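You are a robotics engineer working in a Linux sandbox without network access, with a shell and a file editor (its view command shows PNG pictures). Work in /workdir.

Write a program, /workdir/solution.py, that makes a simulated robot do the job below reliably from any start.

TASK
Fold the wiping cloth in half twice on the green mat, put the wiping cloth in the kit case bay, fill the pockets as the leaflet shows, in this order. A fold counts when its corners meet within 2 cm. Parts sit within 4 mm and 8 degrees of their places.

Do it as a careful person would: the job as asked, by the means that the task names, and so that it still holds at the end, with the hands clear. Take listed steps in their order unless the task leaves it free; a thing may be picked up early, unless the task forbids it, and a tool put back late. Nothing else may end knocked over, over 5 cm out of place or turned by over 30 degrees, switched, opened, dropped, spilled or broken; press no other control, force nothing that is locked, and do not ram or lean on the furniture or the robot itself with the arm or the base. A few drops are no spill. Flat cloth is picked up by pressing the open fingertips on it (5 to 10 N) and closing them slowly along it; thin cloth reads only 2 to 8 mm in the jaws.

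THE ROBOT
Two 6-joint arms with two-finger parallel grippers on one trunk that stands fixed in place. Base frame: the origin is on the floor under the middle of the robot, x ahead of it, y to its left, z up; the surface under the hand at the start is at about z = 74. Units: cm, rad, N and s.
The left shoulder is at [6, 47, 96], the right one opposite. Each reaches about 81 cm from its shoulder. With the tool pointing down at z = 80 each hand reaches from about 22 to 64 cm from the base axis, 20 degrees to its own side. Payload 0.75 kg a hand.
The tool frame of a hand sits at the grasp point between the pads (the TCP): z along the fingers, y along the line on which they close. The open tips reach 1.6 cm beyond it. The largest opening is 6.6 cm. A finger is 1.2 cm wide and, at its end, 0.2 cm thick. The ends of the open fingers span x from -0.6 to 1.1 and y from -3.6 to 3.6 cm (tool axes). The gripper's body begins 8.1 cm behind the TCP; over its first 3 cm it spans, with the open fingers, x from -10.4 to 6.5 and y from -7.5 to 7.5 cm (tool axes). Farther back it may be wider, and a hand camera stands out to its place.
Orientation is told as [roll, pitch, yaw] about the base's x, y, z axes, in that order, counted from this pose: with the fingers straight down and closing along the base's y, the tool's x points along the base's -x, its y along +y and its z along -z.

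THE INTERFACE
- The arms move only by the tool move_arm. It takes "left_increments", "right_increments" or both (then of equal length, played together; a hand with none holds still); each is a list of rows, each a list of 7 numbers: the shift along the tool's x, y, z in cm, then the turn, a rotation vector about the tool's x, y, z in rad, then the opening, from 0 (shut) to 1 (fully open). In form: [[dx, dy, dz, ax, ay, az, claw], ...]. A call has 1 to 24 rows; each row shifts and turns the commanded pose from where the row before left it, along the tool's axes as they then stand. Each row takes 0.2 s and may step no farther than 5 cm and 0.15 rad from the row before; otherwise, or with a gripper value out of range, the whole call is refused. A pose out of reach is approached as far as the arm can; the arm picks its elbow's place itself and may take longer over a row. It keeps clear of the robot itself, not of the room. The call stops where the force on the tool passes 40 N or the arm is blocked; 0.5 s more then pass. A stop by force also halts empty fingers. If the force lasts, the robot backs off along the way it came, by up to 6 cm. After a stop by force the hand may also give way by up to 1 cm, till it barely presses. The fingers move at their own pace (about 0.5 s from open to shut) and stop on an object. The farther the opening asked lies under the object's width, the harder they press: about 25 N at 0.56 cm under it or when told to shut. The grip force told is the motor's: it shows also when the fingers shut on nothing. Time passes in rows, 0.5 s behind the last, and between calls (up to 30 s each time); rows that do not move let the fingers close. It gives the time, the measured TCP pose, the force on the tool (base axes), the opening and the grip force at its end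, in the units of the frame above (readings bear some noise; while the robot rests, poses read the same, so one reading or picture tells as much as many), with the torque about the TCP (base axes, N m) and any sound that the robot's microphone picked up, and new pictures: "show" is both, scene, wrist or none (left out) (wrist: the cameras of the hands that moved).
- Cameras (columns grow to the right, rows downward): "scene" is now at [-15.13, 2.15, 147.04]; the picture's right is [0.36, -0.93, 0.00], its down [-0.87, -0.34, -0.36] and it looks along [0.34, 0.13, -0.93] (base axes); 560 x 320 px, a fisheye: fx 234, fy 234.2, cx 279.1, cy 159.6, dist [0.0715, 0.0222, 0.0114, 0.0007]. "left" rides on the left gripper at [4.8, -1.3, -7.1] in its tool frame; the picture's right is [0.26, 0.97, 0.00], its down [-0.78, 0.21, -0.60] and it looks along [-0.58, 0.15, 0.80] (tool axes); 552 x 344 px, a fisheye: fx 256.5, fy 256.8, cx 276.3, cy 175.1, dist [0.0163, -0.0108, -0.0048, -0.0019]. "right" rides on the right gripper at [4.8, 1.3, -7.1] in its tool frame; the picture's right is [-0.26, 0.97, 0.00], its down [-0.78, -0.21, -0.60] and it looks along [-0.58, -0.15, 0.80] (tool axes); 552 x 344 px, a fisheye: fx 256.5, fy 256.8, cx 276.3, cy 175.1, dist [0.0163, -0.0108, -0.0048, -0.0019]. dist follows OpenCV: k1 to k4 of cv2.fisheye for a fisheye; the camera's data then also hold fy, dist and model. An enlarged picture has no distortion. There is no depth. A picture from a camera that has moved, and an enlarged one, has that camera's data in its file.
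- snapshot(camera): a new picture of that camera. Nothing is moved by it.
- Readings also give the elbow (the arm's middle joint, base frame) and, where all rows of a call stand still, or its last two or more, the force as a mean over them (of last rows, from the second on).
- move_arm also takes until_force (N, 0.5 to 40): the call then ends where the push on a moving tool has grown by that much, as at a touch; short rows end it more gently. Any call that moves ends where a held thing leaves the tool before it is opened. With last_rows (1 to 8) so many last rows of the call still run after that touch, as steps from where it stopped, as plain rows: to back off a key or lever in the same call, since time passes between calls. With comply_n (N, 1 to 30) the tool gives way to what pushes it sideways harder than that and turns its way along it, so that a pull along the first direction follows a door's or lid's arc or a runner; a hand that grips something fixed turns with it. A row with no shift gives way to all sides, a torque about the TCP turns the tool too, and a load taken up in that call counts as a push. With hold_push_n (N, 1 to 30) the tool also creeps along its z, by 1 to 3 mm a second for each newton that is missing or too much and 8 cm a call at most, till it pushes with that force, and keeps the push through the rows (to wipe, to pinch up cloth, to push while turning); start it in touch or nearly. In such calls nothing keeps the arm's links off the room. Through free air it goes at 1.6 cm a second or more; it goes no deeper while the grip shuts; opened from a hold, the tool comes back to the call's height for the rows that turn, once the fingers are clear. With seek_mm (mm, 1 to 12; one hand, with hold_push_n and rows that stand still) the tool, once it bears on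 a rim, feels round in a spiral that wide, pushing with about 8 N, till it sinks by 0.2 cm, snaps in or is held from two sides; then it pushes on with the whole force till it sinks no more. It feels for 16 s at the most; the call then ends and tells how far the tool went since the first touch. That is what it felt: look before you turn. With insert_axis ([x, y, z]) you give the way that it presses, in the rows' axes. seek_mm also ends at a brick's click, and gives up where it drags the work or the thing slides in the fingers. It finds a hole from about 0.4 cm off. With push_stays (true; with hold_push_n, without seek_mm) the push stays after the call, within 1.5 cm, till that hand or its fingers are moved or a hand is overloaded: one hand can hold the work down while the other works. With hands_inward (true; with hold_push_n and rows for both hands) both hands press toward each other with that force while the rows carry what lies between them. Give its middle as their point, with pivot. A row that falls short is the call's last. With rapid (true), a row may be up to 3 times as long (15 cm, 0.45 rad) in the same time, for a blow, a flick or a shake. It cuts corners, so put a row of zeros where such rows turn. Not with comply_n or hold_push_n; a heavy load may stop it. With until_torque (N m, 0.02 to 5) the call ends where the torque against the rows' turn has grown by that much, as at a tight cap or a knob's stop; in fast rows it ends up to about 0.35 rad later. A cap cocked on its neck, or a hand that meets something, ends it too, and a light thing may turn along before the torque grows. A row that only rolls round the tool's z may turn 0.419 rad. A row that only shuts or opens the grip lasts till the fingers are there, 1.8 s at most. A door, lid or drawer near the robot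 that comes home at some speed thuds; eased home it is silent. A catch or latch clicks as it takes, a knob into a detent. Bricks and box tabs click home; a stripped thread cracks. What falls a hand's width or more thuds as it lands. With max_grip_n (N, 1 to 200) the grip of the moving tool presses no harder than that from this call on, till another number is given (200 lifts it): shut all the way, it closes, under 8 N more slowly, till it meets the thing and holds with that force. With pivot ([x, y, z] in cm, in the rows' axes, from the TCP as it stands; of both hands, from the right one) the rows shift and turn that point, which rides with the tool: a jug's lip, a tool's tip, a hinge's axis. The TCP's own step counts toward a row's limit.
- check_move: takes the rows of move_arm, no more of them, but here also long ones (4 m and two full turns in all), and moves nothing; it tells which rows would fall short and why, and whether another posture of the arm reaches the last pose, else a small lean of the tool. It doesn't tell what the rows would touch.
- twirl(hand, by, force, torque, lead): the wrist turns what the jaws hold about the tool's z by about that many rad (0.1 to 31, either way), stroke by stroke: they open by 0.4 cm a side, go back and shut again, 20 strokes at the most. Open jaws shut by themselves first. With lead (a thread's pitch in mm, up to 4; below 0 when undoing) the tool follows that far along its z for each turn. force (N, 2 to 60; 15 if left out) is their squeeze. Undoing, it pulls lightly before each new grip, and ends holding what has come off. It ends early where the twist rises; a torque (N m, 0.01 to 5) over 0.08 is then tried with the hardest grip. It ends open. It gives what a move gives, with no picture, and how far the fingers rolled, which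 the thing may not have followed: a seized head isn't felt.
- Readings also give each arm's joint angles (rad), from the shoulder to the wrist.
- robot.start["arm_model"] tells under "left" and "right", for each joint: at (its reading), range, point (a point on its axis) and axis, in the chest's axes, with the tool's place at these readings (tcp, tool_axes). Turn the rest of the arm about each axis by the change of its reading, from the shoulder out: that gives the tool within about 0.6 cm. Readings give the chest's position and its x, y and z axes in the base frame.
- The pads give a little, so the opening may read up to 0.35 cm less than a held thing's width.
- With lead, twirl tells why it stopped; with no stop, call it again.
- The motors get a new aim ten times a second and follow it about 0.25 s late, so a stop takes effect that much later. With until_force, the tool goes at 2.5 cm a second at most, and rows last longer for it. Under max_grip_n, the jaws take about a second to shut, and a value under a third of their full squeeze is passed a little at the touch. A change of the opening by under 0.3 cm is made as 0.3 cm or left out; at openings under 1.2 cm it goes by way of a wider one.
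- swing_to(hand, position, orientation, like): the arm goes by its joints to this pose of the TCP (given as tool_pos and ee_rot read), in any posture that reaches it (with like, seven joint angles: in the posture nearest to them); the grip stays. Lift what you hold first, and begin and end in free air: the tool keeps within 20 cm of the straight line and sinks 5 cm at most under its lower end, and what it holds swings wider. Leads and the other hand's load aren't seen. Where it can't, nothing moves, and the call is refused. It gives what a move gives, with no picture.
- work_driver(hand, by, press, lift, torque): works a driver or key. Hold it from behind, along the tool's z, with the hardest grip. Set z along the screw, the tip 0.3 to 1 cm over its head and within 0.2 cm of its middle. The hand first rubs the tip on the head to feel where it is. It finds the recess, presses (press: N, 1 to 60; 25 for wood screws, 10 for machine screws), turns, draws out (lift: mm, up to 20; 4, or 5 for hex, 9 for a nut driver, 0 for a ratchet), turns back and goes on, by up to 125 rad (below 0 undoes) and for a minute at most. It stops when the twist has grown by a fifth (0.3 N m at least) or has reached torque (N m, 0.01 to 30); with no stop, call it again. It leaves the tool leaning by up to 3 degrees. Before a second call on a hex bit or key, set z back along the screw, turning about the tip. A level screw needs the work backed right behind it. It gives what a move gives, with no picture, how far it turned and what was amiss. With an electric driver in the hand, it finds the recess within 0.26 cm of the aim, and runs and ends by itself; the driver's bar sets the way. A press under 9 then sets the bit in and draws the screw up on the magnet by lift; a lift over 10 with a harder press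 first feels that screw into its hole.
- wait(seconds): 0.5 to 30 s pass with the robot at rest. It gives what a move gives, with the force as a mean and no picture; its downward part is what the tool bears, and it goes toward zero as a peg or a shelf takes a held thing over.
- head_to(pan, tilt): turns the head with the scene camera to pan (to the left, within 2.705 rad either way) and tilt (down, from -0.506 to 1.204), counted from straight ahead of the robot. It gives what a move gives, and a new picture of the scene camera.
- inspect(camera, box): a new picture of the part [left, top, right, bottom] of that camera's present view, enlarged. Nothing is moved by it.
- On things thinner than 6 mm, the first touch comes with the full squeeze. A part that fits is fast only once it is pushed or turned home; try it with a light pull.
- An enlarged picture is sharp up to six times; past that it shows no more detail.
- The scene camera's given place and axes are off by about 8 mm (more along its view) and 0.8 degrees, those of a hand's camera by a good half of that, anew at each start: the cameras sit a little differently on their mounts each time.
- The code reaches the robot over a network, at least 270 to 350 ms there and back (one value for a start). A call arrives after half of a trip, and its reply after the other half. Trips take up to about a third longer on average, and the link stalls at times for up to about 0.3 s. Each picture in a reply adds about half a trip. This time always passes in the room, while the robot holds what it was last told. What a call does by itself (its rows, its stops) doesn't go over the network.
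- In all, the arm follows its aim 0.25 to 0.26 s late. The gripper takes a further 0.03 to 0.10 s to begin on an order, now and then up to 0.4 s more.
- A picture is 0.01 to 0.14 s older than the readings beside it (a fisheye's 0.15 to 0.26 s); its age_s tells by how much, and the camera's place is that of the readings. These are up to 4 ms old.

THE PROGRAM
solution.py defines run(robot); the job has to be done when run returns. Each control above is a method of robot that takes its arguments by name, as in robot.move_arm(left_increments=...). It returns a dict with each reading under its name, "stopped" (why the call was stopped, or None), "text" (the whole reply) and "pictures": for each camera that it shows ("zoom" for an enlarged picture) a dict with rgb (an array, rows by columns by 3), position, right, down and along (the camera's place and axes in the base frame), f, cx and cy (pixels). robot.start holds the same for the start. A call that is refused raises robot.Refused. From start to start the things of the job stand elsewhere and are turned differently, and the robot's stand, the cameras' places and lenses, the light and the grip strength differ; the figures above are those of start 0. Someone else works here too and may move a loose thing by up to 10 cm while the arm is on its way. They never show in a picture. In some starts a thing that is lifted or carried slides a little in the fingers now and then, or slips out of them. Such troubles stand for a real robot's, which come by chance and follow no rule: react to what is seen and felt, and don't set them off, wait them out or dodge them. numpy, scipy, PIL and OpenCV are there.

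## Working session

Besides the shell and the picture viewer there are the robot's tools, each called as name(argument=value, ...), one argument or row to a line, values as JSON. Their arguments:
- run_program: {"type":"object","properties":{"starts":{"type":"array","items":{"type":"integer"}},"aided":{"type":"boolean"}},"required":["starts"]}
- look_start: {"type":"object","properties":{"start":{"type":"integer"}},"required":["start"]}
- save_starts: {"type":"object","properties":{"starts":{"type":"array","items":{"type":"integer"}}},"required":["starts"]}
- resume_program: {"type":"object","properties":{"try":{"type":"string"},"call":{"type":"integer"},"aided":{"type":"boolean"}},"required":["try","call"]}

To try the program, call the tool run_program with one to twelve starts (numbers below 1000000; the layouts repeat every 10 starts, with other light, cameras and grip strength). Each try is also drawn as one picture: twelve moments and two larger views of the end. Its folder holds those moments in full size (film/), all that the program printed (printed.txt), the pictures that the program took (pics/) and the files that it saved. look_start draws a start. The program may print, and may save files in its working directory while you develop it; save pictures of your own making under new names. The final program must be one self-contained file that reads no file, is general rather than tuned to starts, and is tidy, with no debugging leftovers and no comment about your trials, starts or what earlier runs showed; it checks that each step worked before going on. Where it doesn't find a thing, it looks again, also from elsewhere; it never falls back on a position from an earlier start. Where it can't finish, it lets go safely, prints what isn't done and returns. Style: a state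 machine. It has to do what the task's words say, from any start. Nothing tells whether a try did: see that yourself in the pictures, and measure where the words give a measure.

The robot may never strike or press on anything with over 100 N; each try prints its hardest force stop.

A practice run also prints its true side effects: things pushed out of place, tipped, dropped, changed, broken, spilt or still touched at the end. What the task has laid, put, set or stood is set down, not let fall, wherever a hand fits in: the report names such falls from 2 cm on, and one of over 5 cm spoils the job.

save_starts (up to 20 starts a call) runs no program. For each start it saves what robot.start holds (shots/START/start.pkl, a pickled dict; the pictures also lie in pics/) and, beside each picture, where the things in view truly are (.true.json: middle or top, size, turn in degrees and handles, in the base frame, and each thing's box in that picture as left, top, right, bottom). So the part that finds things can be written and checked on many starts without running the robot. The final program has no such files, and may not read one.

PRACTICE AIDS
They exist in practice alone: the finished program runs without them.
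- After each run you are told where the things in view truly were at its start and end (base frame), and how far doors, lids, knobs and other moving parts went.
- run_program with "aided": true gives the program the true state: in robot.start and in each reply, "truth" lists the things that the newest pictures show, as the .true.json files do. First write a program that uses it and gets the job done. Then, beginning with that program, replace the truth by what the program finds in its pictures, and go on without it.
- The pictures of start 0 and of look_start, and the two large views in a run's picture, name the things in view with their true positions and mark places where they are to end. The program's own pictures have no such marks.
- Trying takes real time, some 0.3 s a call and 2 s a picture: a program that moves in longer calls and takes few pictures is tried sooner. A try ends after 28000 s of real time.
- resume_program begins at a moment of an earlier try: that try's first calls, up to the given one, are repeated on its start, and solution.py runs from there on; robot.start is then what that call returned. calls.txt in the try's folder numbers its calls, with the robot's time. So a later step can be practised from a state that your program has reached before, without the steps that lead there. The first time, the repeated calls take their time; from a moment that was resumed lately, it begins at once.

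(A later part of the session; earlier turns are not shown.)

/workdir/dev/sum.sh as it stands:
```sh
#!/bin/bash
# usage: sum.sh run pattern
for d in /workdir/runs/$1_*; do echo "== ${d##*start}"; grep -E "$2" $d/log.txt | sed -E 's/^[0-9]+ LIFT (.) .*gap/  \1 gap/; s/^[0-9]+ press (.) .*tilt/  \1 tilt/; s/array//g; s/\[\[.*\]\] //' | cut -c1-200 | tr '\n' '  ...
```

```bash
cd /workdir && dev/sum.sh 010 "VAR|## .*(fold|bay)|!!|LIFT" | cut -c1-260 | head -120; ls runs | tail -10; cat dev/e7.py
```

```text
== 601
  l gap 0.23 29.8   r gap 0.23 29.7 ## 43 fold1 0.54 75.6 [ 1.2  1.2 31.3 32.2 32.4 33.3] VAR2 4.3 5   l gap 0.2 30.2   r gap 0.23 4.0 ## 62 fold2 0.37 76.9 [ 3.8 12.  17.4 21.1 21.2 24.5] VAR3 0 6.6   r gap 0.76 22.3 ## 80 bay 0.21 79.6 [ 8.1  8.7  9.7 11.  1
== 612
  l gap 0.29 3.9   r gap 0.26 4.4 ## 43 fold1 0.54 75.6 [ 1.   1.1 31.3 32.  32.4 33.1] VAR2 5.5 5   l gap 0.29 4.9   r gap 0.22 5.2 ## 62 fold2 0.33 78.4 [ 3.8  4.1 15.9 17.  19.3 20.8] VAR3 0 5   r gap 0.19 30.2 ## 80 bay 0.19 79.4 [ 6.3  7.   9.1  9.5 10.8 
== 627
  l gap 0.22 31.1   r gap 0.22 30.8 ## 43 fold1 0.54 75.6 [ 1.4  1.6 31.3 32.3 32.4 33.4] VAR2 4.3 9   l gap 0.22 6.5   r gap 0.24 6.0 ## 62 fold2 0.37 77.4 [ 3.4  7.5 21.  21.4 24.1 24.8] VAR3 0 6.6   r gap 0.84 27.7 ## 80 bay 0.25 80.2 [ 3.1  6.8  9.6 11.4 1
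== 723
  l gap 0.28 6.6   r gap 0.24 31.8 ## 43 fold1 0.54 76.7 [ 0.9  2.5 31.8 32.2 32.4 32.9] VAR2 4.3 9   l gap 0.24 5.2   r gap 0.24 6.4 ## 62 fold2 0.35 77.7 [ 2.6 10.1 16.2 17.4 19.4 19.6] VAR3 1 6.6   r gap 0.35 9.1 ## 81 bay 0.29 79.4 [ 1.7  4.5  4.7 10.7 12.
== 730
  l gap 0.29 4.4   r gap 0.21 32.9 ## 44 fold1 0.54 76.0 [ 1.4  1.6 31.1 32.1 32.5 33.5] VAR2 5.5 9   l gap 0.34 10.7   r gap 0.93 28.2 ## 63 fold2 0.32 77.3 [ 1.9  2.2 10.8 11.2 12.2 12.7] VAR3 1 5   r gap 0.38 4.1 ## 82 bay 0.29 78.7 [ 1.7  4.2  5.   6.   7.
== 734
  l gap 0.26 5.1   r gap 0.23 27.9 ## 43 fold1 0.58 76.0 [ 2.8  5.6 29.6 32.1 32.1 34.8] VAR2 5.5 9   l gap 0.23 6.8   r gap 0.86 29.5 ## 62 fold2 0.39 77.2 [ 2.2  9.9 18.7 20.2 26.4 28.3] VAR3 1 5   r gap 0.73 15.6 ## 81 bay 0.27 79.9 [ 5.1  5.3  5.3  9.9 10.
== 805
  l gap 0.2 32.6   r gap 0.26 8.0 ## 43 fold1 0.61 76.2 [ 5.   7.9 28.4 31.9 32.3 36.3] VAR2 4.3 5   l gap 0.0 25.2   r gap 0.17 32.7 
== 816
  l gap 0.29 3.2   r gap 0.25 7.5 ## 44 fold1 0.55 75.6 [ 1.3  1.4 31.1 32.3 32.4 33.5] VAR2 5.5 5   l gap 0.4 6.2   r gap 0.22 33.2 ## 63 fold2 0.31 77.4 [ 2.9 10.  10.3 11.  11.8 12.7] VAR3 2 5   r gap 0.18 32.9 ## 81 bay 0.41 80.1 [ 4.5 11.9 15.5 24.6 26.8 
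009_start408
009_start409
010_start601
010_start612
010_start627
010_start723
010_start730
010_start734
010_start805
010_start816
def reachy(a,p,R):
    "adds the least lean that brings p in reach, mostly about the tool's x"
    p=np.asarray(p,float); b=toward(a.bearing(p)); x=unit(R[:,0]*[1,1,0]); d=unit(b-.6*x*(b@x))
    for lean in np.arange(0,1.1,.02):
        Q=turn(np.cross(d,UP)*lean)@R
        if norm(p-Q[:,2]*a.HAND-a.shoulder)<58.8: break
    return Pose(p,Q)
def carry(rig,P,d,end,H,yaw_to=0.,floor=74.2,tag='',shrink=.99):
    m=np.mean([g.p for g in P.values()],0); off={a:(P[a].p-m)*[1,1,0]*shrink for a in P}
    def pose(p,h,t=1): return {a:reachy(a,at(p+rz(yaw_to*t)@off[a],floor+1.6+h),rz(yaw_to*t)@P[a].R) for a in P}
    def path(*ps): return {a:[p[a] for p in ps] for a in P}
    rig.move(path(pose(m,5,0)),step=1.5,still=1); state(rig,'LIFT',P)
    if min(a.gap for a in P)<.1: return False
    cloth(rig,'lifted'+tag)
    s=end-d*(H+5)
    rig.move(path(pose(m,H+4,0)),step=2)
    rig.move(path(*[pose(m+(s-m)*t,H+4,t) for t in np.linspace(0,1,7)]),step=2,still=3); state(rig,'hang',P)
    cloth(rig,'hang'+tag,end-d*(H/2),50)
    rig.move(path(pose(end-d*(H+3.5),H+.8),pose(end-d*(H-2),H-2.5),pose(end-d*(H/2),H/2),pose(end-d*2,2.5),pose(end,1.0)),step=1.2,still=1); state(rig,'laid',P)
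    cloth(rig,'laid'+tag)
    rig.grip(P,[1.5,1.5])
    rig.move(path(pose(end+d*2.5,1.2),pose(end+d*3,9)),step=1.5)
    return True
def main(robot):
    rig=Rig(robot); mat=survey(rig); L,R=rig.arms; v=NO//10%10
    home=lambda s=-1:rig.move({a:[a.upright([34,33*a.side,98],1.57*a.side*s)] for a in rig.arms})
    home()
    C=cloth(rig,'start'); C[:,2]=75.8
    near={a:C[np.argmax(a.side*C[:,1]-C[:,0])] for a in rig.arms}; far={a:C[np.argmax(a.side*C[:,1]+C[:,0])] for a in rig.arms}
    M={a:(near[a]+far[a])/2 for a in rig.arms}; u=unit(M[L]-M[R]); d=np.cross(u,UP); yaw={a:heading(d)-1.571*a.side for a in rig.arms}
    op=4.3
    P={a:flat(a,M[a]-u*a.side*2.0-d*.15,yaw[a],.008) for a in M}
    rig.move({a:[Pose(at(g.p,84),g.R)] for a,g in P.items()},opening=op)
    pinch(rig,P,op,5,.6)
    xc=max(42,mat[0]-4.5)
    if not carry(rig,P,toward(1.571),np.array([xc,12.,0]),16.2-op/2,-heading(d)-1.571,tag='1'): return
    rig.move({a:[a.upright(at(a.pose.p+[0,6*a.side,0],96),0-(a is L)*2.)] for a in rig.arms})
    rig.move({a:[a.upright([36,30*a.side,98],0)] for a in rig.arms}); home(1)
    C=cloth(rig,'fold1'); C[:,2]=76.1
    l=C[np.argsort(C[:,0])]; n_,f_=l[:2].mean(0),l[2:].mean(0); d=unit(f_-n_); u=np.cross(UP,d); e=(n_+f_)/2-d*.15
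    op2,f2=[(4.3,5),(5.5,5),(4.3,9),(5.5,9)][v%4]; note('VAR2',op2,f2)
    P={a:Pose(e+u*(8+5.9*a.side),rz(heading(d)+1.571*a.side)@ry(.35)@TOOL_DOWN) for a in rig.arms}
    rig.move({a:[Pose(at(g.p+u*a.side*5,85),g.R),Pose(at(g.p,81),g.R)] for a,g in P.items()},opening=op2)
    pinch(rig,P,op2,f2,.6)
    yc=max(0,mat[1]-7)
    if not carry(rig,P,toward(np.pi),np.array([max(32,mat[0]-16),yc,0]),16.2-op2/2,-heading(d),74.4,tag='2',shrink=1): return
    rig.move({a:[Pose(at(a.pose.p+[3,10*a.side,0],94),a.pose.R)] for a in rig.arms}); home(0)
    C=cloth(rig,'fold2',w=30); c=at(TRUTH['wiping cloth']['centre'],76.5)
    bay=TRUTH['kit case bay']; B=np.array(bay['top']); k=B-TRUTH['kit case']['centre']; ax=unit(np.cross(UP,k*[1,1,0]))
    t=NO//100%3; op3=[5,6.6][NO%2]; note('VAR3',t,op3)
    dd,r=[(toward(np.pi),8-op3/2-1),(toward(2.356),11.3-op3/2-2.5),(toward(-.785),11.3-op3/2-2.5)][t]
    yaw=wrap(heading(dd)+1.571-1,np.pi)+1
    P={R:flat(R,c+dd*r,yaw)}
    rig.move({a:[Pose(at(g.p,84),g.R)] for a,g in P.items()},opening=op3)
    pinch(rig,P,op3,8,.6)
    cand=[ax,-ax] if t==0 else [rz(q)@ax for q in (.785,-.785,2.356,-2.356)]
    e=min(cand,key=lambda e:abs(wrap(heading(e)-heading(dd)+.6))); H=[8,11.3,11.3][t]+r-op3/2
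    if not carry(rig,P,e,B+e*r,H,wrap(heading(e)-heading(dd)),75,tag='3'): return
    home(0); cloth(rig,'bay',w=36)
```

```bash
cd /workdir && cat src/10_geom.py src/20_arm.py
```

```text
import copy
from collections import namedtuple

import cv2
import numpy as np
from scipy import ndimage
from scipy.optimize import least_squares
from scipy.spatial.transform import Rotation

# Lengths are in cm and angles in rad. The work frame is the base frame with the table top at TABLE.
TABLE = 74.0
MAT_SIDE = 44.0
UP = np.array([0.0, 0.0, 1.0])
TOOL_DOWN = np.diag([-1.0, 1.0, -1.0])
FULL_GAP = 6.6
TIP = 1.6


class Trouble(Exception):
    """A step cannot be done."""


# ---------------------------------------------------------------- geometry

Pose = namedtuple("Pose", "p R")


def turn(vector):
    return Rotation.from_rotvec(vector).as_matrix()


def turn_of(matrix):
    return Rotation.from_matrix(matrix).as_rotvec()


def ry(angle):
    c, s = np.cos(angle), np.sin(angle)
    return np.array([[c, 0, s], [0, 1, 0], [-s, 0, c]])


def rz(angle):
    c, s = np.cos(angle), np.sin(angle)
    return np.array([[c, -s, 0], [s, c, 0], [0, 0, 1]])


def norm(vector):
    return np.linalg.norm(vector, axis=-1)


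def unit(vector):
    return np.asarray(vector, float) / (norm(vector)[..., None] + 1e-12)


def at(point, z):
    """The point at another height."""
    return np.array([point[0], point[1], z], float)


def heading(vector):
    return np.arctan2(vector[1], vector[0])


def toward(angle):
    return np.array([np.cos(angle), np.sin(angle), 0.0])


def wrap(angle, period=2 * np.pi):
    return (angle + period / 2) % period - period / 2


class View:
    """A picture with its camera, fisheye or pinhole."""

    def __init__(self, picture):
        self.rgb = np.asarray(picture["rgb"], np.float32)
        u, _, v = np.linalg.svd(np.array([picture["right"], picture["down"], picture["along"]], float).T)
        self.told = self.pose = Pose(np.array(picture["position"], float), u @ v)
        self.focal = np.array([picture["f"], picture.get("fy", picture["f"])], float)
        self.centre = np.array([picture["cx"], picture["cy"]], float)
        self.dist = picture.get("dist")

    def placed(self, pose):
        other = copy.copy(self)
        other.pose = pose
        return other

    def stretch(self, angle):
        square, k = angle * angle, self.dist
        return 1 + square * (k[0] + square * (k[1] + square * (k[2] + square * k[3])))

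    def project(self, points):
        d = (np.asarray(points, float) - self.pose.p) @ self.pose.R
        if self.dist is None:
            return self.centre + self.focal * d[..., :2] / np.maximum(d[..., 2:], 1e-3)
        radius = np.hypot(d[..., 0], d[..., 1]) + 1e-12
        angle = np.minimum(np.arctan2(radius, d[..., 2]), 1.45)
        return self.centre + self.focal * d[..., :2] * (angle * self.stretch(angle) / radius)[..., None]

    def ray(self, pixels):
        m = (np.asarray(pixels, float) - self.centre) / self.focal
        if self.dist is None:
            d = np.concatenate([m, np.ones_like(m[..., :1])], -1)
        else:
            angle = bent = norm(m) + 1e-12
            for _ in range(12):
                angle = bent / self.stretch(np.minimum(angle, 1.45))
            d = np.concatenate([m * (np.sin(angle) / bent)[..., None], np.cos(angle)[..., None]], -1)
        return unit(d) @ self.pose.R.T

    def hit(self, pixels, z):
        """Where the rays of these pixels meet the level z."""
        d = self.ray(pixels)
        return self.pose.p + d * (z - self.pose.p[2]) / np.minimum(d[..., 2:], -1e-3)


def sample(image, pixels, outside=0.0):
    return ndimage.map_coordinates(image, [pixels[..., 1], pixels[..., 0]], order=1, cval=outside)


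# ---------------------------------------------------------------- arms

class Arm:
    """Kinematics of one arm, and the error between its readings and its true pose."""

    UPPER, FORE, HAND = np.array([6.0, 0.0, 30.0]), 30.0, 19.97
    # Spread of the error: camera shift and turn on its mount, then the six joints' offsets.
    SPREAD = np.array([0.5] * 3 + [0.008] * 3 + [0.02] * 3 + [0.04] * 3)

    def __init__(self, name, start):
        self.name = name
        self.side = 1 if name == "left" else -1
        self.shoulder = np.array([6.0, 47.0 * self.side, 96.0])
        self.error = np.zeros(12)
        self.rise = 0.0
        self.update(start)
        self.aim = self.read.R
        self.opening = FULL_GAP if self.gap > FULL_GAP - 0.3 else self.gap
        self.whole = View(start["pictures"][name])
        camera = self.whole.told
        self.mount = Pose(self.read.R.T @ (camera.p - self.read.p), self.read.R.T @ camera.R)

    def update(self, reply):
        value = lambda key: np.array(reply[f"{self.name}_{key}"], float)
        self.read = Pose(value("tool_pos"), Rotation.from_euler("xyz", value("ee_rot")).as_matrix() @ TOOL_DOWN)
        self.gap, self.squeeze = float(value("finger_gap")), float(value("grip_force"))
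        self.force, self.torque = value("force"), value("torque")
        self.angles = value("joint angles")

    def forward(self, q):
        upper = rz(q[0]) @ ry(q[1])
        fore = upper @ ry(q[2])
        tool = fore @ rz(q[3]) @ ry(q[4]) @ rz(q[5])
        return Pose(self.shoulder + upper @ self.UPPER + fore[:, 2] * self.FORE + tool[:, 2] * self.HAND, tool)

    def inverse(self, pose):
        wrist = pose.p - pose.R[:, 2] * self.HAND - self.shoulder
        upper, offset = norm(self.UPPER), np.arctan2(self.UPPER[0], self.UPPER[2])
        bend = np.arccos(np.clip((wrist @ wrist - upper ** 2 - self.FORE ** 2) / (2 * upper * self.FORE), -1, 1))
        lean = np.arctan2(norm(wrist[:2]), wrist[2]) - np.arctan2(self.FORE * np.sin(bend),
                                                                  upper + self.FORE * np.cos(bend))
        m = (rz(heading(wrist)) @ ry(lean + bend)).T @ pose.R
        return np.array([heading(wrist), lean - offset, bend + offset, np.arctan2(m[1, 2], m[0, 2]),
                         np.arccos(np.clip(m[2, 2], -1, 1)), np.arctan2(m[2, 1], -m[2, 0])])

    def true_of(self, read):
        pose = self.forward(self.inverse(read) + self.error[6:])
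        return Pose(pose.p + UP * self.rise, pose.R)

    def reading_of(self, pose):
        """The reading that the arm gives when it truly is at this pose."""
        read = pose
        for _ in range(3):
            true, model = self.true_of(read), self.forward(self.inverse(read))
            read = Pose(pose.p - true.p + model.p, pose.R @ true.R.T @ model.R)
        return read

    @property
    def pose(self):
        return self.true_of(self.read)

    def tool_in(self, view):
        """The true pose of the tool when its camera took this view."""
        R = view.told.R @ self.mount.R.T
        return self.true_of(Pose(view.told.p - R @ self.mount.p, R))

    def camera_at(self, tool):
        return Pose(tool.p + tool.R @ (self.mount.p + self.error[:3]), tool.R @ turn(self.error[3:6]) @ self.mount.R)

    def bearing(self, point):
        return heading(point - self.shoulder)

    def lean_for(self, point, reach=58.5):
        """The least outward lean of the tool with which the point is in easy reach."""
        lean = np.arange(0, 1.3, 0.01)
        span = np.hypot(norm((point - self.shoulder)[:2]) - self.HAND * np.sin(lean),
                        point[2] + self.HAND * np.cos(lean) - self.shoulder[2])
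        return lean[np.argmin(np.maximum(span, reach))]

    def upright(self, point, yaw, lean=None):
        """The pose at this point with the tool turned by yaw and pointing down as nearly as it can."""
        point = np.asarray(point, float)
        lean = self.lean_for(point) if lean is None else lean
        return Pose(point, turn(np.cross(toward(self.bearing(point)), UP) * lean) @ rz(yaw) @ TOOL_DOWN)


class Rig:
    """The robot: moves in the work frame and corrected pictures."""

    def __init__(self, robot):
        self.robot = robot
        self.left, self.right = self.arms = [Arm(name, robot.start) for name in ("left", "right")]
        self.scene_error = np.zeros(6)
        self.scene = View(robot.start["pictures"]["scene"])
        self.stopped = None

    def call(self, name, **arguments):
        reply = getattr(self.robot, name)(**arguments)
        if "left_tool_pos" in reply:
            for arm in self.arms:
                arm.update(reply)
        return reply

    def play(self, rows, **options):
        """Runs rows that are given in the base frame as (shift, turn, opening). True if all of them ran."""
        count = max(len(each) for each in rows.values())
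        for first in range(0, count, 24):
            increments, aims = {}, {}
            for arm, each in rows.items():
                each = each + [(np.zeros(3), np.zeros(3), each[-1][2])] * (count - len(each))
                R, out = arm.aim, []
                for shift, spin, opening in each[first:first + 24]:
                    out.append([float(v) for v in (*(R.T @ shift), *(R.T @ spin), opening / FULL_GAP)])
                    R = turn(spin) @ R
                increments[arm.name + "_increments"], aims[arm] = out, (R, opening)
            reply = self.call("move_arm", **increments, **options)
            short = "out of reach" in reply["text"]
            self.stopped = reply["stopped"] or ("out of reach" if short else None)
            for arm, (R, opening) in aims.items():
                arm.aim, arm.opening = arm.read.R if self.stopped else R, opening
            if self.stopped:
                return False
        return True

    def move(self, paths, step=4.0, still=0, opening=None, **options):
        """Takes each arm through its poses, in step, starting from where it is measured to be."""
        rows = {arm: [] for arm in paths}
        last = {arm: arm.read for arm in paths}
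        gaps = {arm: arm.opening if opening is None else opening for arm in paths}
        for index in range(max(len(path) for path in paths.values())):
            legs = {}
            for arm, path in paths.items():
                goal = arm.reading_of(path[min(index, len(path) - 1)])
                legs[arm], last[arm] = (goal.p - last[arm].p, turn_of(goal.R @ last[arm].R.T)), goal
            count = int(max(max(norm(shift) / step, norm(spin) / 0.14) for shift, spin in legs.values())) + 1
            for arm, (shift, spin) in legs.items():
                rows[arm] += [(shift / count, spin / count, gaps[arm])] * count
        for arm in paths:
            rows[arm] += [(np.zeros(3), np.zeros(3), gaps[arm])] * still
        return self.play(rows, **options)

    def settle(self, goals, tolerance=0.15, tries=3):
        """Corrects the arms until they rest at their goals."""
        for _ in range(tries):
            off = {arm: [goal] for arm, goal in goals.items()
                   if norm(goal.p - arm.pose.p) > tolerance
                   or norm(turn_of(goal.R @ arm.pose.R.T)) > tolerance / 15}
            if not off or not self.move(off, still=2):
                break

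    def grip(self, arms, openings, **options):
        """Steps the fingers through these openings while the arms stand still."""
        return self.play({arm: [(np.zeros(3), np.zeros(3), gap) for gap in openings] for arm in arms}, **options)

    def corrected(self, view, arm=None):
        if arm:
            return view.placed(arm.camera_at(arm.tool_in(view)))
        p, R = view.told
        return view.placed(Pose(p + R @ self.scene_error[:3], R @ turn(self.scene_error[3:])))

    def snapshot(self, arm=None):
        name = arm.name if arm else "scene"
        return self.corrected(View(self.call("snapshot", camera=name)["pictures"][name]), arm)

    def aim_head(self, pan, tilt):
        self.scene = View(self.call("head_to", pan=pan, tilt=tilt)["pictures"]["scene"])

    def zoom(self, points, arm=None):
        """An enlarged picture of these points, from the scene camera or from an arm's."""
        whole = arm.whole.placed(arm.camera_at(arm.pose)) if arm else self.corrected(self.scene)
        pixels = whole.project(points)
        size = np.array(whole.rgb.shape[1::-1]) - 1
        low = np.clip(pixels.min(0), 0, size - 40)
        high = np.clip(pixels.max(0), low + 40, size)
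        reply = self.call("inspect", camera=arm.name if arm else "scene", box=[int(v) for v in (*low, *high)])
        return self.corrected(View(reply["pictures"]["zoom"]), arm)
```

```bash
cd /workdir && cat src/30_mat.py dev/spy.py dev/common.py dev/off.py dev/sum.sh dev/mont.py dev/build.sh
```

```text
# ---------------------------------------------------------------- colours and edges

def shares(view):
    """Red, green and blue as shares of each pixel's brightness."""
    return np.moveaxis(view.rgb / (view.rgb.sum(-1, keepdims=True) + 30), -1, 0)


def greenness(view):
    red, green, _ = shares(view)
    return 3 * (green - red)


def yellow_mask(view):
    red, green, blue = shares(view)
    return (green - blue > 0.17) & (red - green > -0.02) & (red - green < 0.16)


def blue_mask(view):
    red, green, blue = shares(view)
    return (blue - green > 0.08) & (blue - red > 0.15)


def largest(mask):
    labels, count = ndimage.label(mask)
    return labels == 1 + np.argmax(np.bincount(labels.ravel())[1:]) if count else mask


def pixels_of(mask):
    return np.argwhere(mask)[:, ::-1].astype(float)


def polygon_edges(corners, count):
    """Points along the sides of a level, anticlockwise polygon, with the sides' directions."""
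    corners = np.asarray(corners, float)
    sides = np.roll(corners, -1, 0) - corners
    steps = (np.arange(count) + 0.5) / count
    points = corners[:, None] + sides[:, None] * steps[None, :, None]
    return points.reshape(-1, 3), np.repeat(unit(sides), count, 0)


def rectangle(centre, yaw, length, width):
    signs = np.array([[-1, -1, 0], [1, -1, 0], [1, 1, 0], [-1, 1, 0]]) / 2
    return centre + (signs * [length, width, 0]) @ rz(yaw).T


def level_grid(centre, yaw, length, width, step):
    """A level grid of points round the centre."""
    along, across = np.meshgrid(np.arange(-length / 2, length / 2, step), np.arange(-width / 2, width / 2, step),
                                indexing="ij")
    return centre + along[..., None] * toward(yaw) + across[..., None] * toward(yaw + np.pi / 2)


def trace_edges(view, image, hidden, points, tangents, reach, least):
    """Looks across a model outline for the steepest inward rise of the image.

    Returns the edge pixels, their inward normals and which of them were found."""
    pixels = view.project(points)
    normals = unit(view.project(points + 0.05 * tangents) - pixels)[:, ::-1] * [1, -1]
    inward = view.project(points + 0.05 * np.cross(UP, tangents)) - pixels
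    normals *= np.sign((inward * normals).sum(1))[:, None]
    offsets = np.arange(-reach - 2, reach + 2.1, 0.5)
    grid = pixels[:, None] + normals[:, None] * offsets[None, :, None]
    slope = 2 * ndimage.gaussian_filter1d(sample(image, grid), 2, axis=1, order=1)
    slope[ndimage.maximum_filter1d(sample(hidden.astype(np.float32), grid, 1.0), 11, axis=1) > 0] = 0
    best = np.clip(slope.argmax(1), 1, len(offsets) - 2)
    before, peak, after = (slope[np.arange(len(points)), best + k] for k in (-1, 0, 1))
    ahead = unit(points - view.pose.p) @ view.pose.R[:, 2] > 0.3
    found = ahead & (peak > least) & (before > 0) & (after > 0) & (peak >= np.maximum(before, after))
    offset = offsets[best] + 0.25 * (before - after) / np.minimum(before - 2 * peak + after, -1e-9)
    return pixels + normals * offset[:, None], normals, found


# ---------------------------------------------------------------- the mat, and calibration on it

def mat_outline(mat):
    return polygon_edges(rectangle(at(mat, TABLE), mat[2], MAT_SIDE, MAT_SIDE), 50)


def mat_layers(view):
    """The image in which the mat's edge rises, and the mask of what may cover that edge."""
    return greenness(view), (view.rgb.max(-1) < 55) | yellow_mask(view) | blue_mask(view)


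def find_mat(view):
    """The mat's middle and turn, roughly, or None."""
    green = ((greenness(view) > 0.3) & ~blue_mask(view)).astype(np.float32)
    covered = np.maximum(green, yellow_mask(view))
    best, mat = 0.8, None
    for yaw in np.radians(np.arange(-44, 45, 2)):
        points = level_grid(np.array([46.0, 0.0, TABLE]), yaw, 90, 100, 0.5)
        score = cv2.blur(sample(covered, view.project(points)), (int(2 * MAT_SIDE),) * 2)
        if score.max() > best:
            best, mat = score.max(), np.r_[points.reshape(-1, 3)[score.argmax(), :2], yaw]
    return mat


def fit_to_mat(views, place, spread, reaches):
    """Fits unknowns so that the mat's outline falls on its edges in all the views.

    place(unknowns) gives the mat and the views' poses. Returns the unknowns and the share of edges that agree."""
    layers = [mat_layers(view) for view in views]
    unknowns = np.zeros(len(spread))
    for reach in reaches:
        mat, poses = place(unknowns)
        traces = [trace_edges(view.placed(pose), *layer, *mat_outline(mat), reach, 0.05)
                  for view, pose, layer in zip(views, poses, layers)]

        def misses(scaled):
            mat, poses = place(scaled * spread)
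            points = mat_outline(mat)[0]
            return np.concatenate([((view.placed(pose).project(points[found]) - edges[found]) * normals[found]).sum(1)
                                   for view, pose, (edges, normals, found) in zip(views, poses, traces)])

        scale = max(0.7, reach / 6)
        soften = lambda miss: np.sign(miss) * scale * np.sqrt(np.log1p((miss / scale) ** 2))
        unknowns = spread * least_squares(lambda scaled: np.r_[soften(misses(scaled)), 2 * scaled],
                                          unknowns / spread, max_nfev=12).x
    miss = misses(unknowns / spread)
    return unknowns, (abs(miss) < 1.5).sum() / (len(views) * len(mat_outline(mat)[0]))


def calibrate_arms(rig, mat, views):
    """Finds the arms' errors and the mat's true place from (arm, view) pairs of the mat."""
    def place(unknowns):
        for k, arm in enumerate(rig.arms):
            arm.error, arm.rise = unknowns[4 + 12 * k:16 + 12 * k], unknowns[3]
        return mat + unknowns[:3], [arm.camera_at(arm.tool_in(view)) for arm, view in views]

    spread = np.r_[2.0, 2.0, 0.03, 0.25, Arm.SPREAD, Arm.SPREAD]
    unknowns, agreement = fit_to_mat([view for _, view in views], place, spread, (30, 16, 8, 4, 3))
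    return place(unknowns)[0], agreement


def calibrate_scene(rig, mat, view):
    """Finds the scene camera's error from one view of the mat."""
    def place(unknowns):
        rig.scene_error = unknowns
        return mat, [rig.corrected(view).pose]

    unknowns, agreement = fit_to_mat([view], place, np.array([1.5] * 3 + [0.03] * 3), (24, 10, 4, 3))
    place(unknowns)
    return agreement


import os, pickle, time, traceback
np.set_printoptions(precision=2, suppress=True, linewidth=220)
_out = []
def note(*a):
    if not _out: _out.append(open('log.txt', 'w', buffering=1))
    print(*a, file=_out[0])
TRUTH = {}
NO = int(os.getcwd().split('start')[-1].split('_')[0]) if 'start' in os.getcwd() else 0
class Spy:
    def __init__(s, robot):
        s._r = robot; s.start = robot.start; s.Refused = robot.Refused; s.log = []; s._upd(robot.start); s.t0 = time.time()
        pickle.dump(robot.start, open('start.pkl', 'wb'))
    def _upd(s, r):
        for t in r.get('truth') or []: TRUTH[t['name']] = t
    def __getattr__(s, name):
        def f(**kw):
            t = time.time(); r = getattr(s._r, name)(**kw); s._upd(r)
            s.log.append(dict(n=len(s.log) + 1, name=name, kw=kw, wall=time.time() - t, r={k: v for k, v in r.items() if k != 'pictures'},
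                              pics={c: {a: b for a, b in p.items() if a != 'rgb'} for c, p in (r.get('pictures') or {}).items()}))
            if r.get('stopped') or 'out of reach' in r['text']:
                note('   !!', len(s.log), name, r.get('stopped'), [l for l in r['text'].split('\n') if 'out of reach' in l])
            return r
        return f
    def save(s): pickle.dump(s.log, open('log.pkl', 'wb'))
def state(rig, tag, arms=None):
    for a in arms or rig.arms:
        P = a.pose
        note(len(rig.robot.log), tag, a.name[0], P.p, 'tilt', np.degrees(P.R[:2, 2]).round(1), 'F', a.force, 'Tx %.2f' % (P.R.T @ a.torque)[0], 'gap', a.gap, a.squeeze)
def run(robot):
    spy = Spy(robot)
    try: main(spy)
    except Exception: note(traceback.format_exc()); print(traceback.format_exc()[-600:])
    finally: spy.save(); note('wall', time.time() - spy.t0)
def survey(rig):
    rig.move({a:[a.upright([30,45*a.side,106],0)] for a in rig.arms})
    rig.aim_head(0,0.8)
    sc=rig.zoom(rectangle(np.array([46,4,74.]),0,56,62)); mat=find_mat(sc); V=[]
    for dx,dy,z,yaw,lean in ((-14,16,100,0,None),(-16,16,89,0,None),(-6,16,92,.7,.55),(0,17,92,2.6,None),(0,26,97,2.0,None),(-14,17,89,1.5,None)):
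        rig.move({a:[a.upright(at(mat,z)+[dx,dy*a.side,0],-yaw*a.side,lean)] for a in rig.arms},still=3)
        V+=[(a,rig.snapshot(a)) for a in rig.arms]
    mat,ag=calibrate_arms(rig,mat,V); ag2=calibrate_scene(rig,mat,sc)
    note('mat',mat*[1,1,57.3],ag,ag2,'rise',rig.left.rise,'dq',*[np.degrees(a.error[6:]) for a in rig.arms])
    pickle.dump((mat,rig.scene_error,[(a.error,a.rise) for a in rig.arms]),open('cal.pkl','wb'))
    return mat
def cloth(rig,tag,c=None,w=40):
    c=np.array(TRUTH['wiping cloth']['centre']) if c is None else c
    rig.zoom(rectangle(at(c,75),0,w,w))
    t=TRUTH['wiping cloth']; C=np.array(t['own_corners']); D=norm(C[:,None]-C[None])
    note('##',len(rig.robot.log),tag,t['own_corners'],t['lies_open'],t['top_z'],np.sort(D[np.triu_indices(4,1)]).round(1)); return C
def flat(a,p,yaw,bias=0.):
    "tool pose with a level closing line; leans about that line only, as far as the reach needs"
    p=np.asarray(p,float); side=np.sign(toward(yaw)@(p-a.shoulder))
    for lean in np.arange(0,.8,.02):
        R=rz(yaw)@ry(-lean*side)@TOOL_DOWN
        if norm(p-R[:,2]*a.HAND-a.shoulder)<58.8: break
    return Pose(p,turn(np.cross(UP,toward(a.bearing(p)))*bias)@R)
def press(rig,goals,op,force):
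    rig.move({a:[Pose(at(g.p,g.p[2]+2.2),g.R)] for a,g in goals.items()},opening=op,still=2)
    rig.move({a:[Pose(at(g.p,g.p[2]+1.2),g.R)] for a,g in goals.items()},step=.5,still=1)
    rig.move({a:[Pose(at(g.p,g.p[2]+0.4),g.R)] for a,g in goals.items()},step=.4,still=1)
    rig.grip(goals,[op]*10,hold_push_n=force)
    state(rig,'press',goals); note('   off',[(a.pose.p-g.p).round(2) for a,g in goals.items()])
def pinch(rig,goals,op=6.6,force=7,step=.45):
    press(rig,goals,op,force)
    n=int((op-1.3)/step)
    if not rig.grip(goals,list(np.linspace(op,1.3,n+1)[1:])+[0,0,0],hold_push_n=force): rig.grip(goals,[0]*4,hold_push_n=force)
    state(rig,'shut',goals)
def rise(rig,arms,dz,**k): rig.move({a:[Pose(a.pose.p+UP*dz,a.pose.R)] for a in arms},**k)
"offline helpers"
import glob,json,pickle,sys,os,time
for f in sorted(glob.glob('/workdir/src/*.py')): exec(compile(open(f).read(),f,'exec'))
np.set_printoptions(precision=2,suppress=True,linewidth=200)
def pic(f):
    d=json.load(open(f.replace('.png','.json'))); d['rgb']=cv2.imread(f)[:,:,::-1].copy(); return d
def vw(f): return View(pic(f))
class Fake:
    def __init__(s,start): s.start=start
def fakerig(run):
    L=pickle.load(open(run+'/log.pkl','rb'))
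    no=int(run.split('start')[-1])
    st=pickle.load(open('/workdir/shots/%d/start.pkl'%(no%10),'rb'))
    return Rig(Fake(st)),L
def note(*a): print(*a)
#!/bin/bash
# usage: sum.sh run pattern
for d in /workdir/runs/$1_*; do echo "== ${d##*start}"; grep -E "$2" $d/log.txt | sed -E 's/^[0-9]+ LIFT (.) .*gap/  \1 gap/; s/^[0-9]+ press (.) .*tilt/  \1 tilt/; s/array//g; s/\[\[.*\]\] //' | cut -c1-200 | tr '\n' ' '; echo; done
import sys, cv2, numpy as np, os
def mont(files,out,cols=3,size=560):
    ims=[]
    for f in files:
        im=cv2.imread(f); s=size/max(im.shape[:2]); im=cv2.resize(im,None,fx=s,fy=s,interpolation=cv2.INTER_AREA if s<1 else cv2.INTER_CUBIC)
        cv2.putText(im,'/'.join(f.split('/')[-3:]).replace('/pics',''),(4,16),0,0.5,(0,0,255),1,cv2.LINE_AA)
        ims.append(im)
    h=max(i.shape[0] for i in ims); w=max(i.shape[1] for i in ims)
    rows=(len(ims)+cols-1)//cols
    can=np.zeros((rows*h,cols*w,3),np.uint8)
    for k,i in enumerate(ims): can[k//cols*h:k//cols*h+i.shape[0],k%cols*w:k%cols*w+i.shape[1]]=i
    cv2.imwrite(out,can)
if __name__=='__main__':
    mont(sys.argv[4:],sys.argv[1],int(sys.argv[2]),int(sys.argv[3]))
#!/bin/bash
cd /workdir; cat src/[1-8]*.py dev/spy.py "$@" > solution.py; python3 -m py_compile solution.py && echo built
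```

```bash
cd /workdir && ls runs/010_start601/pics | grep zoom.png; python3 dev/mont.py view/m.png 6 320 $(for s in 601 612 730 816; do ls runs/010_start$s/pics/*zoom.png | tail -n +6 | head -6; done)
```

```text
003_zoom.png
026_zoom.png
037_zoom.png
041_zoom.png
045_zoom.png
053_zoom.png
064_zoom.png
068_zoom.png
072_zoom.png
079_zoom.png
089_zoom.png
094_zoom.png
096_zoom.png
101_zoom.png
```

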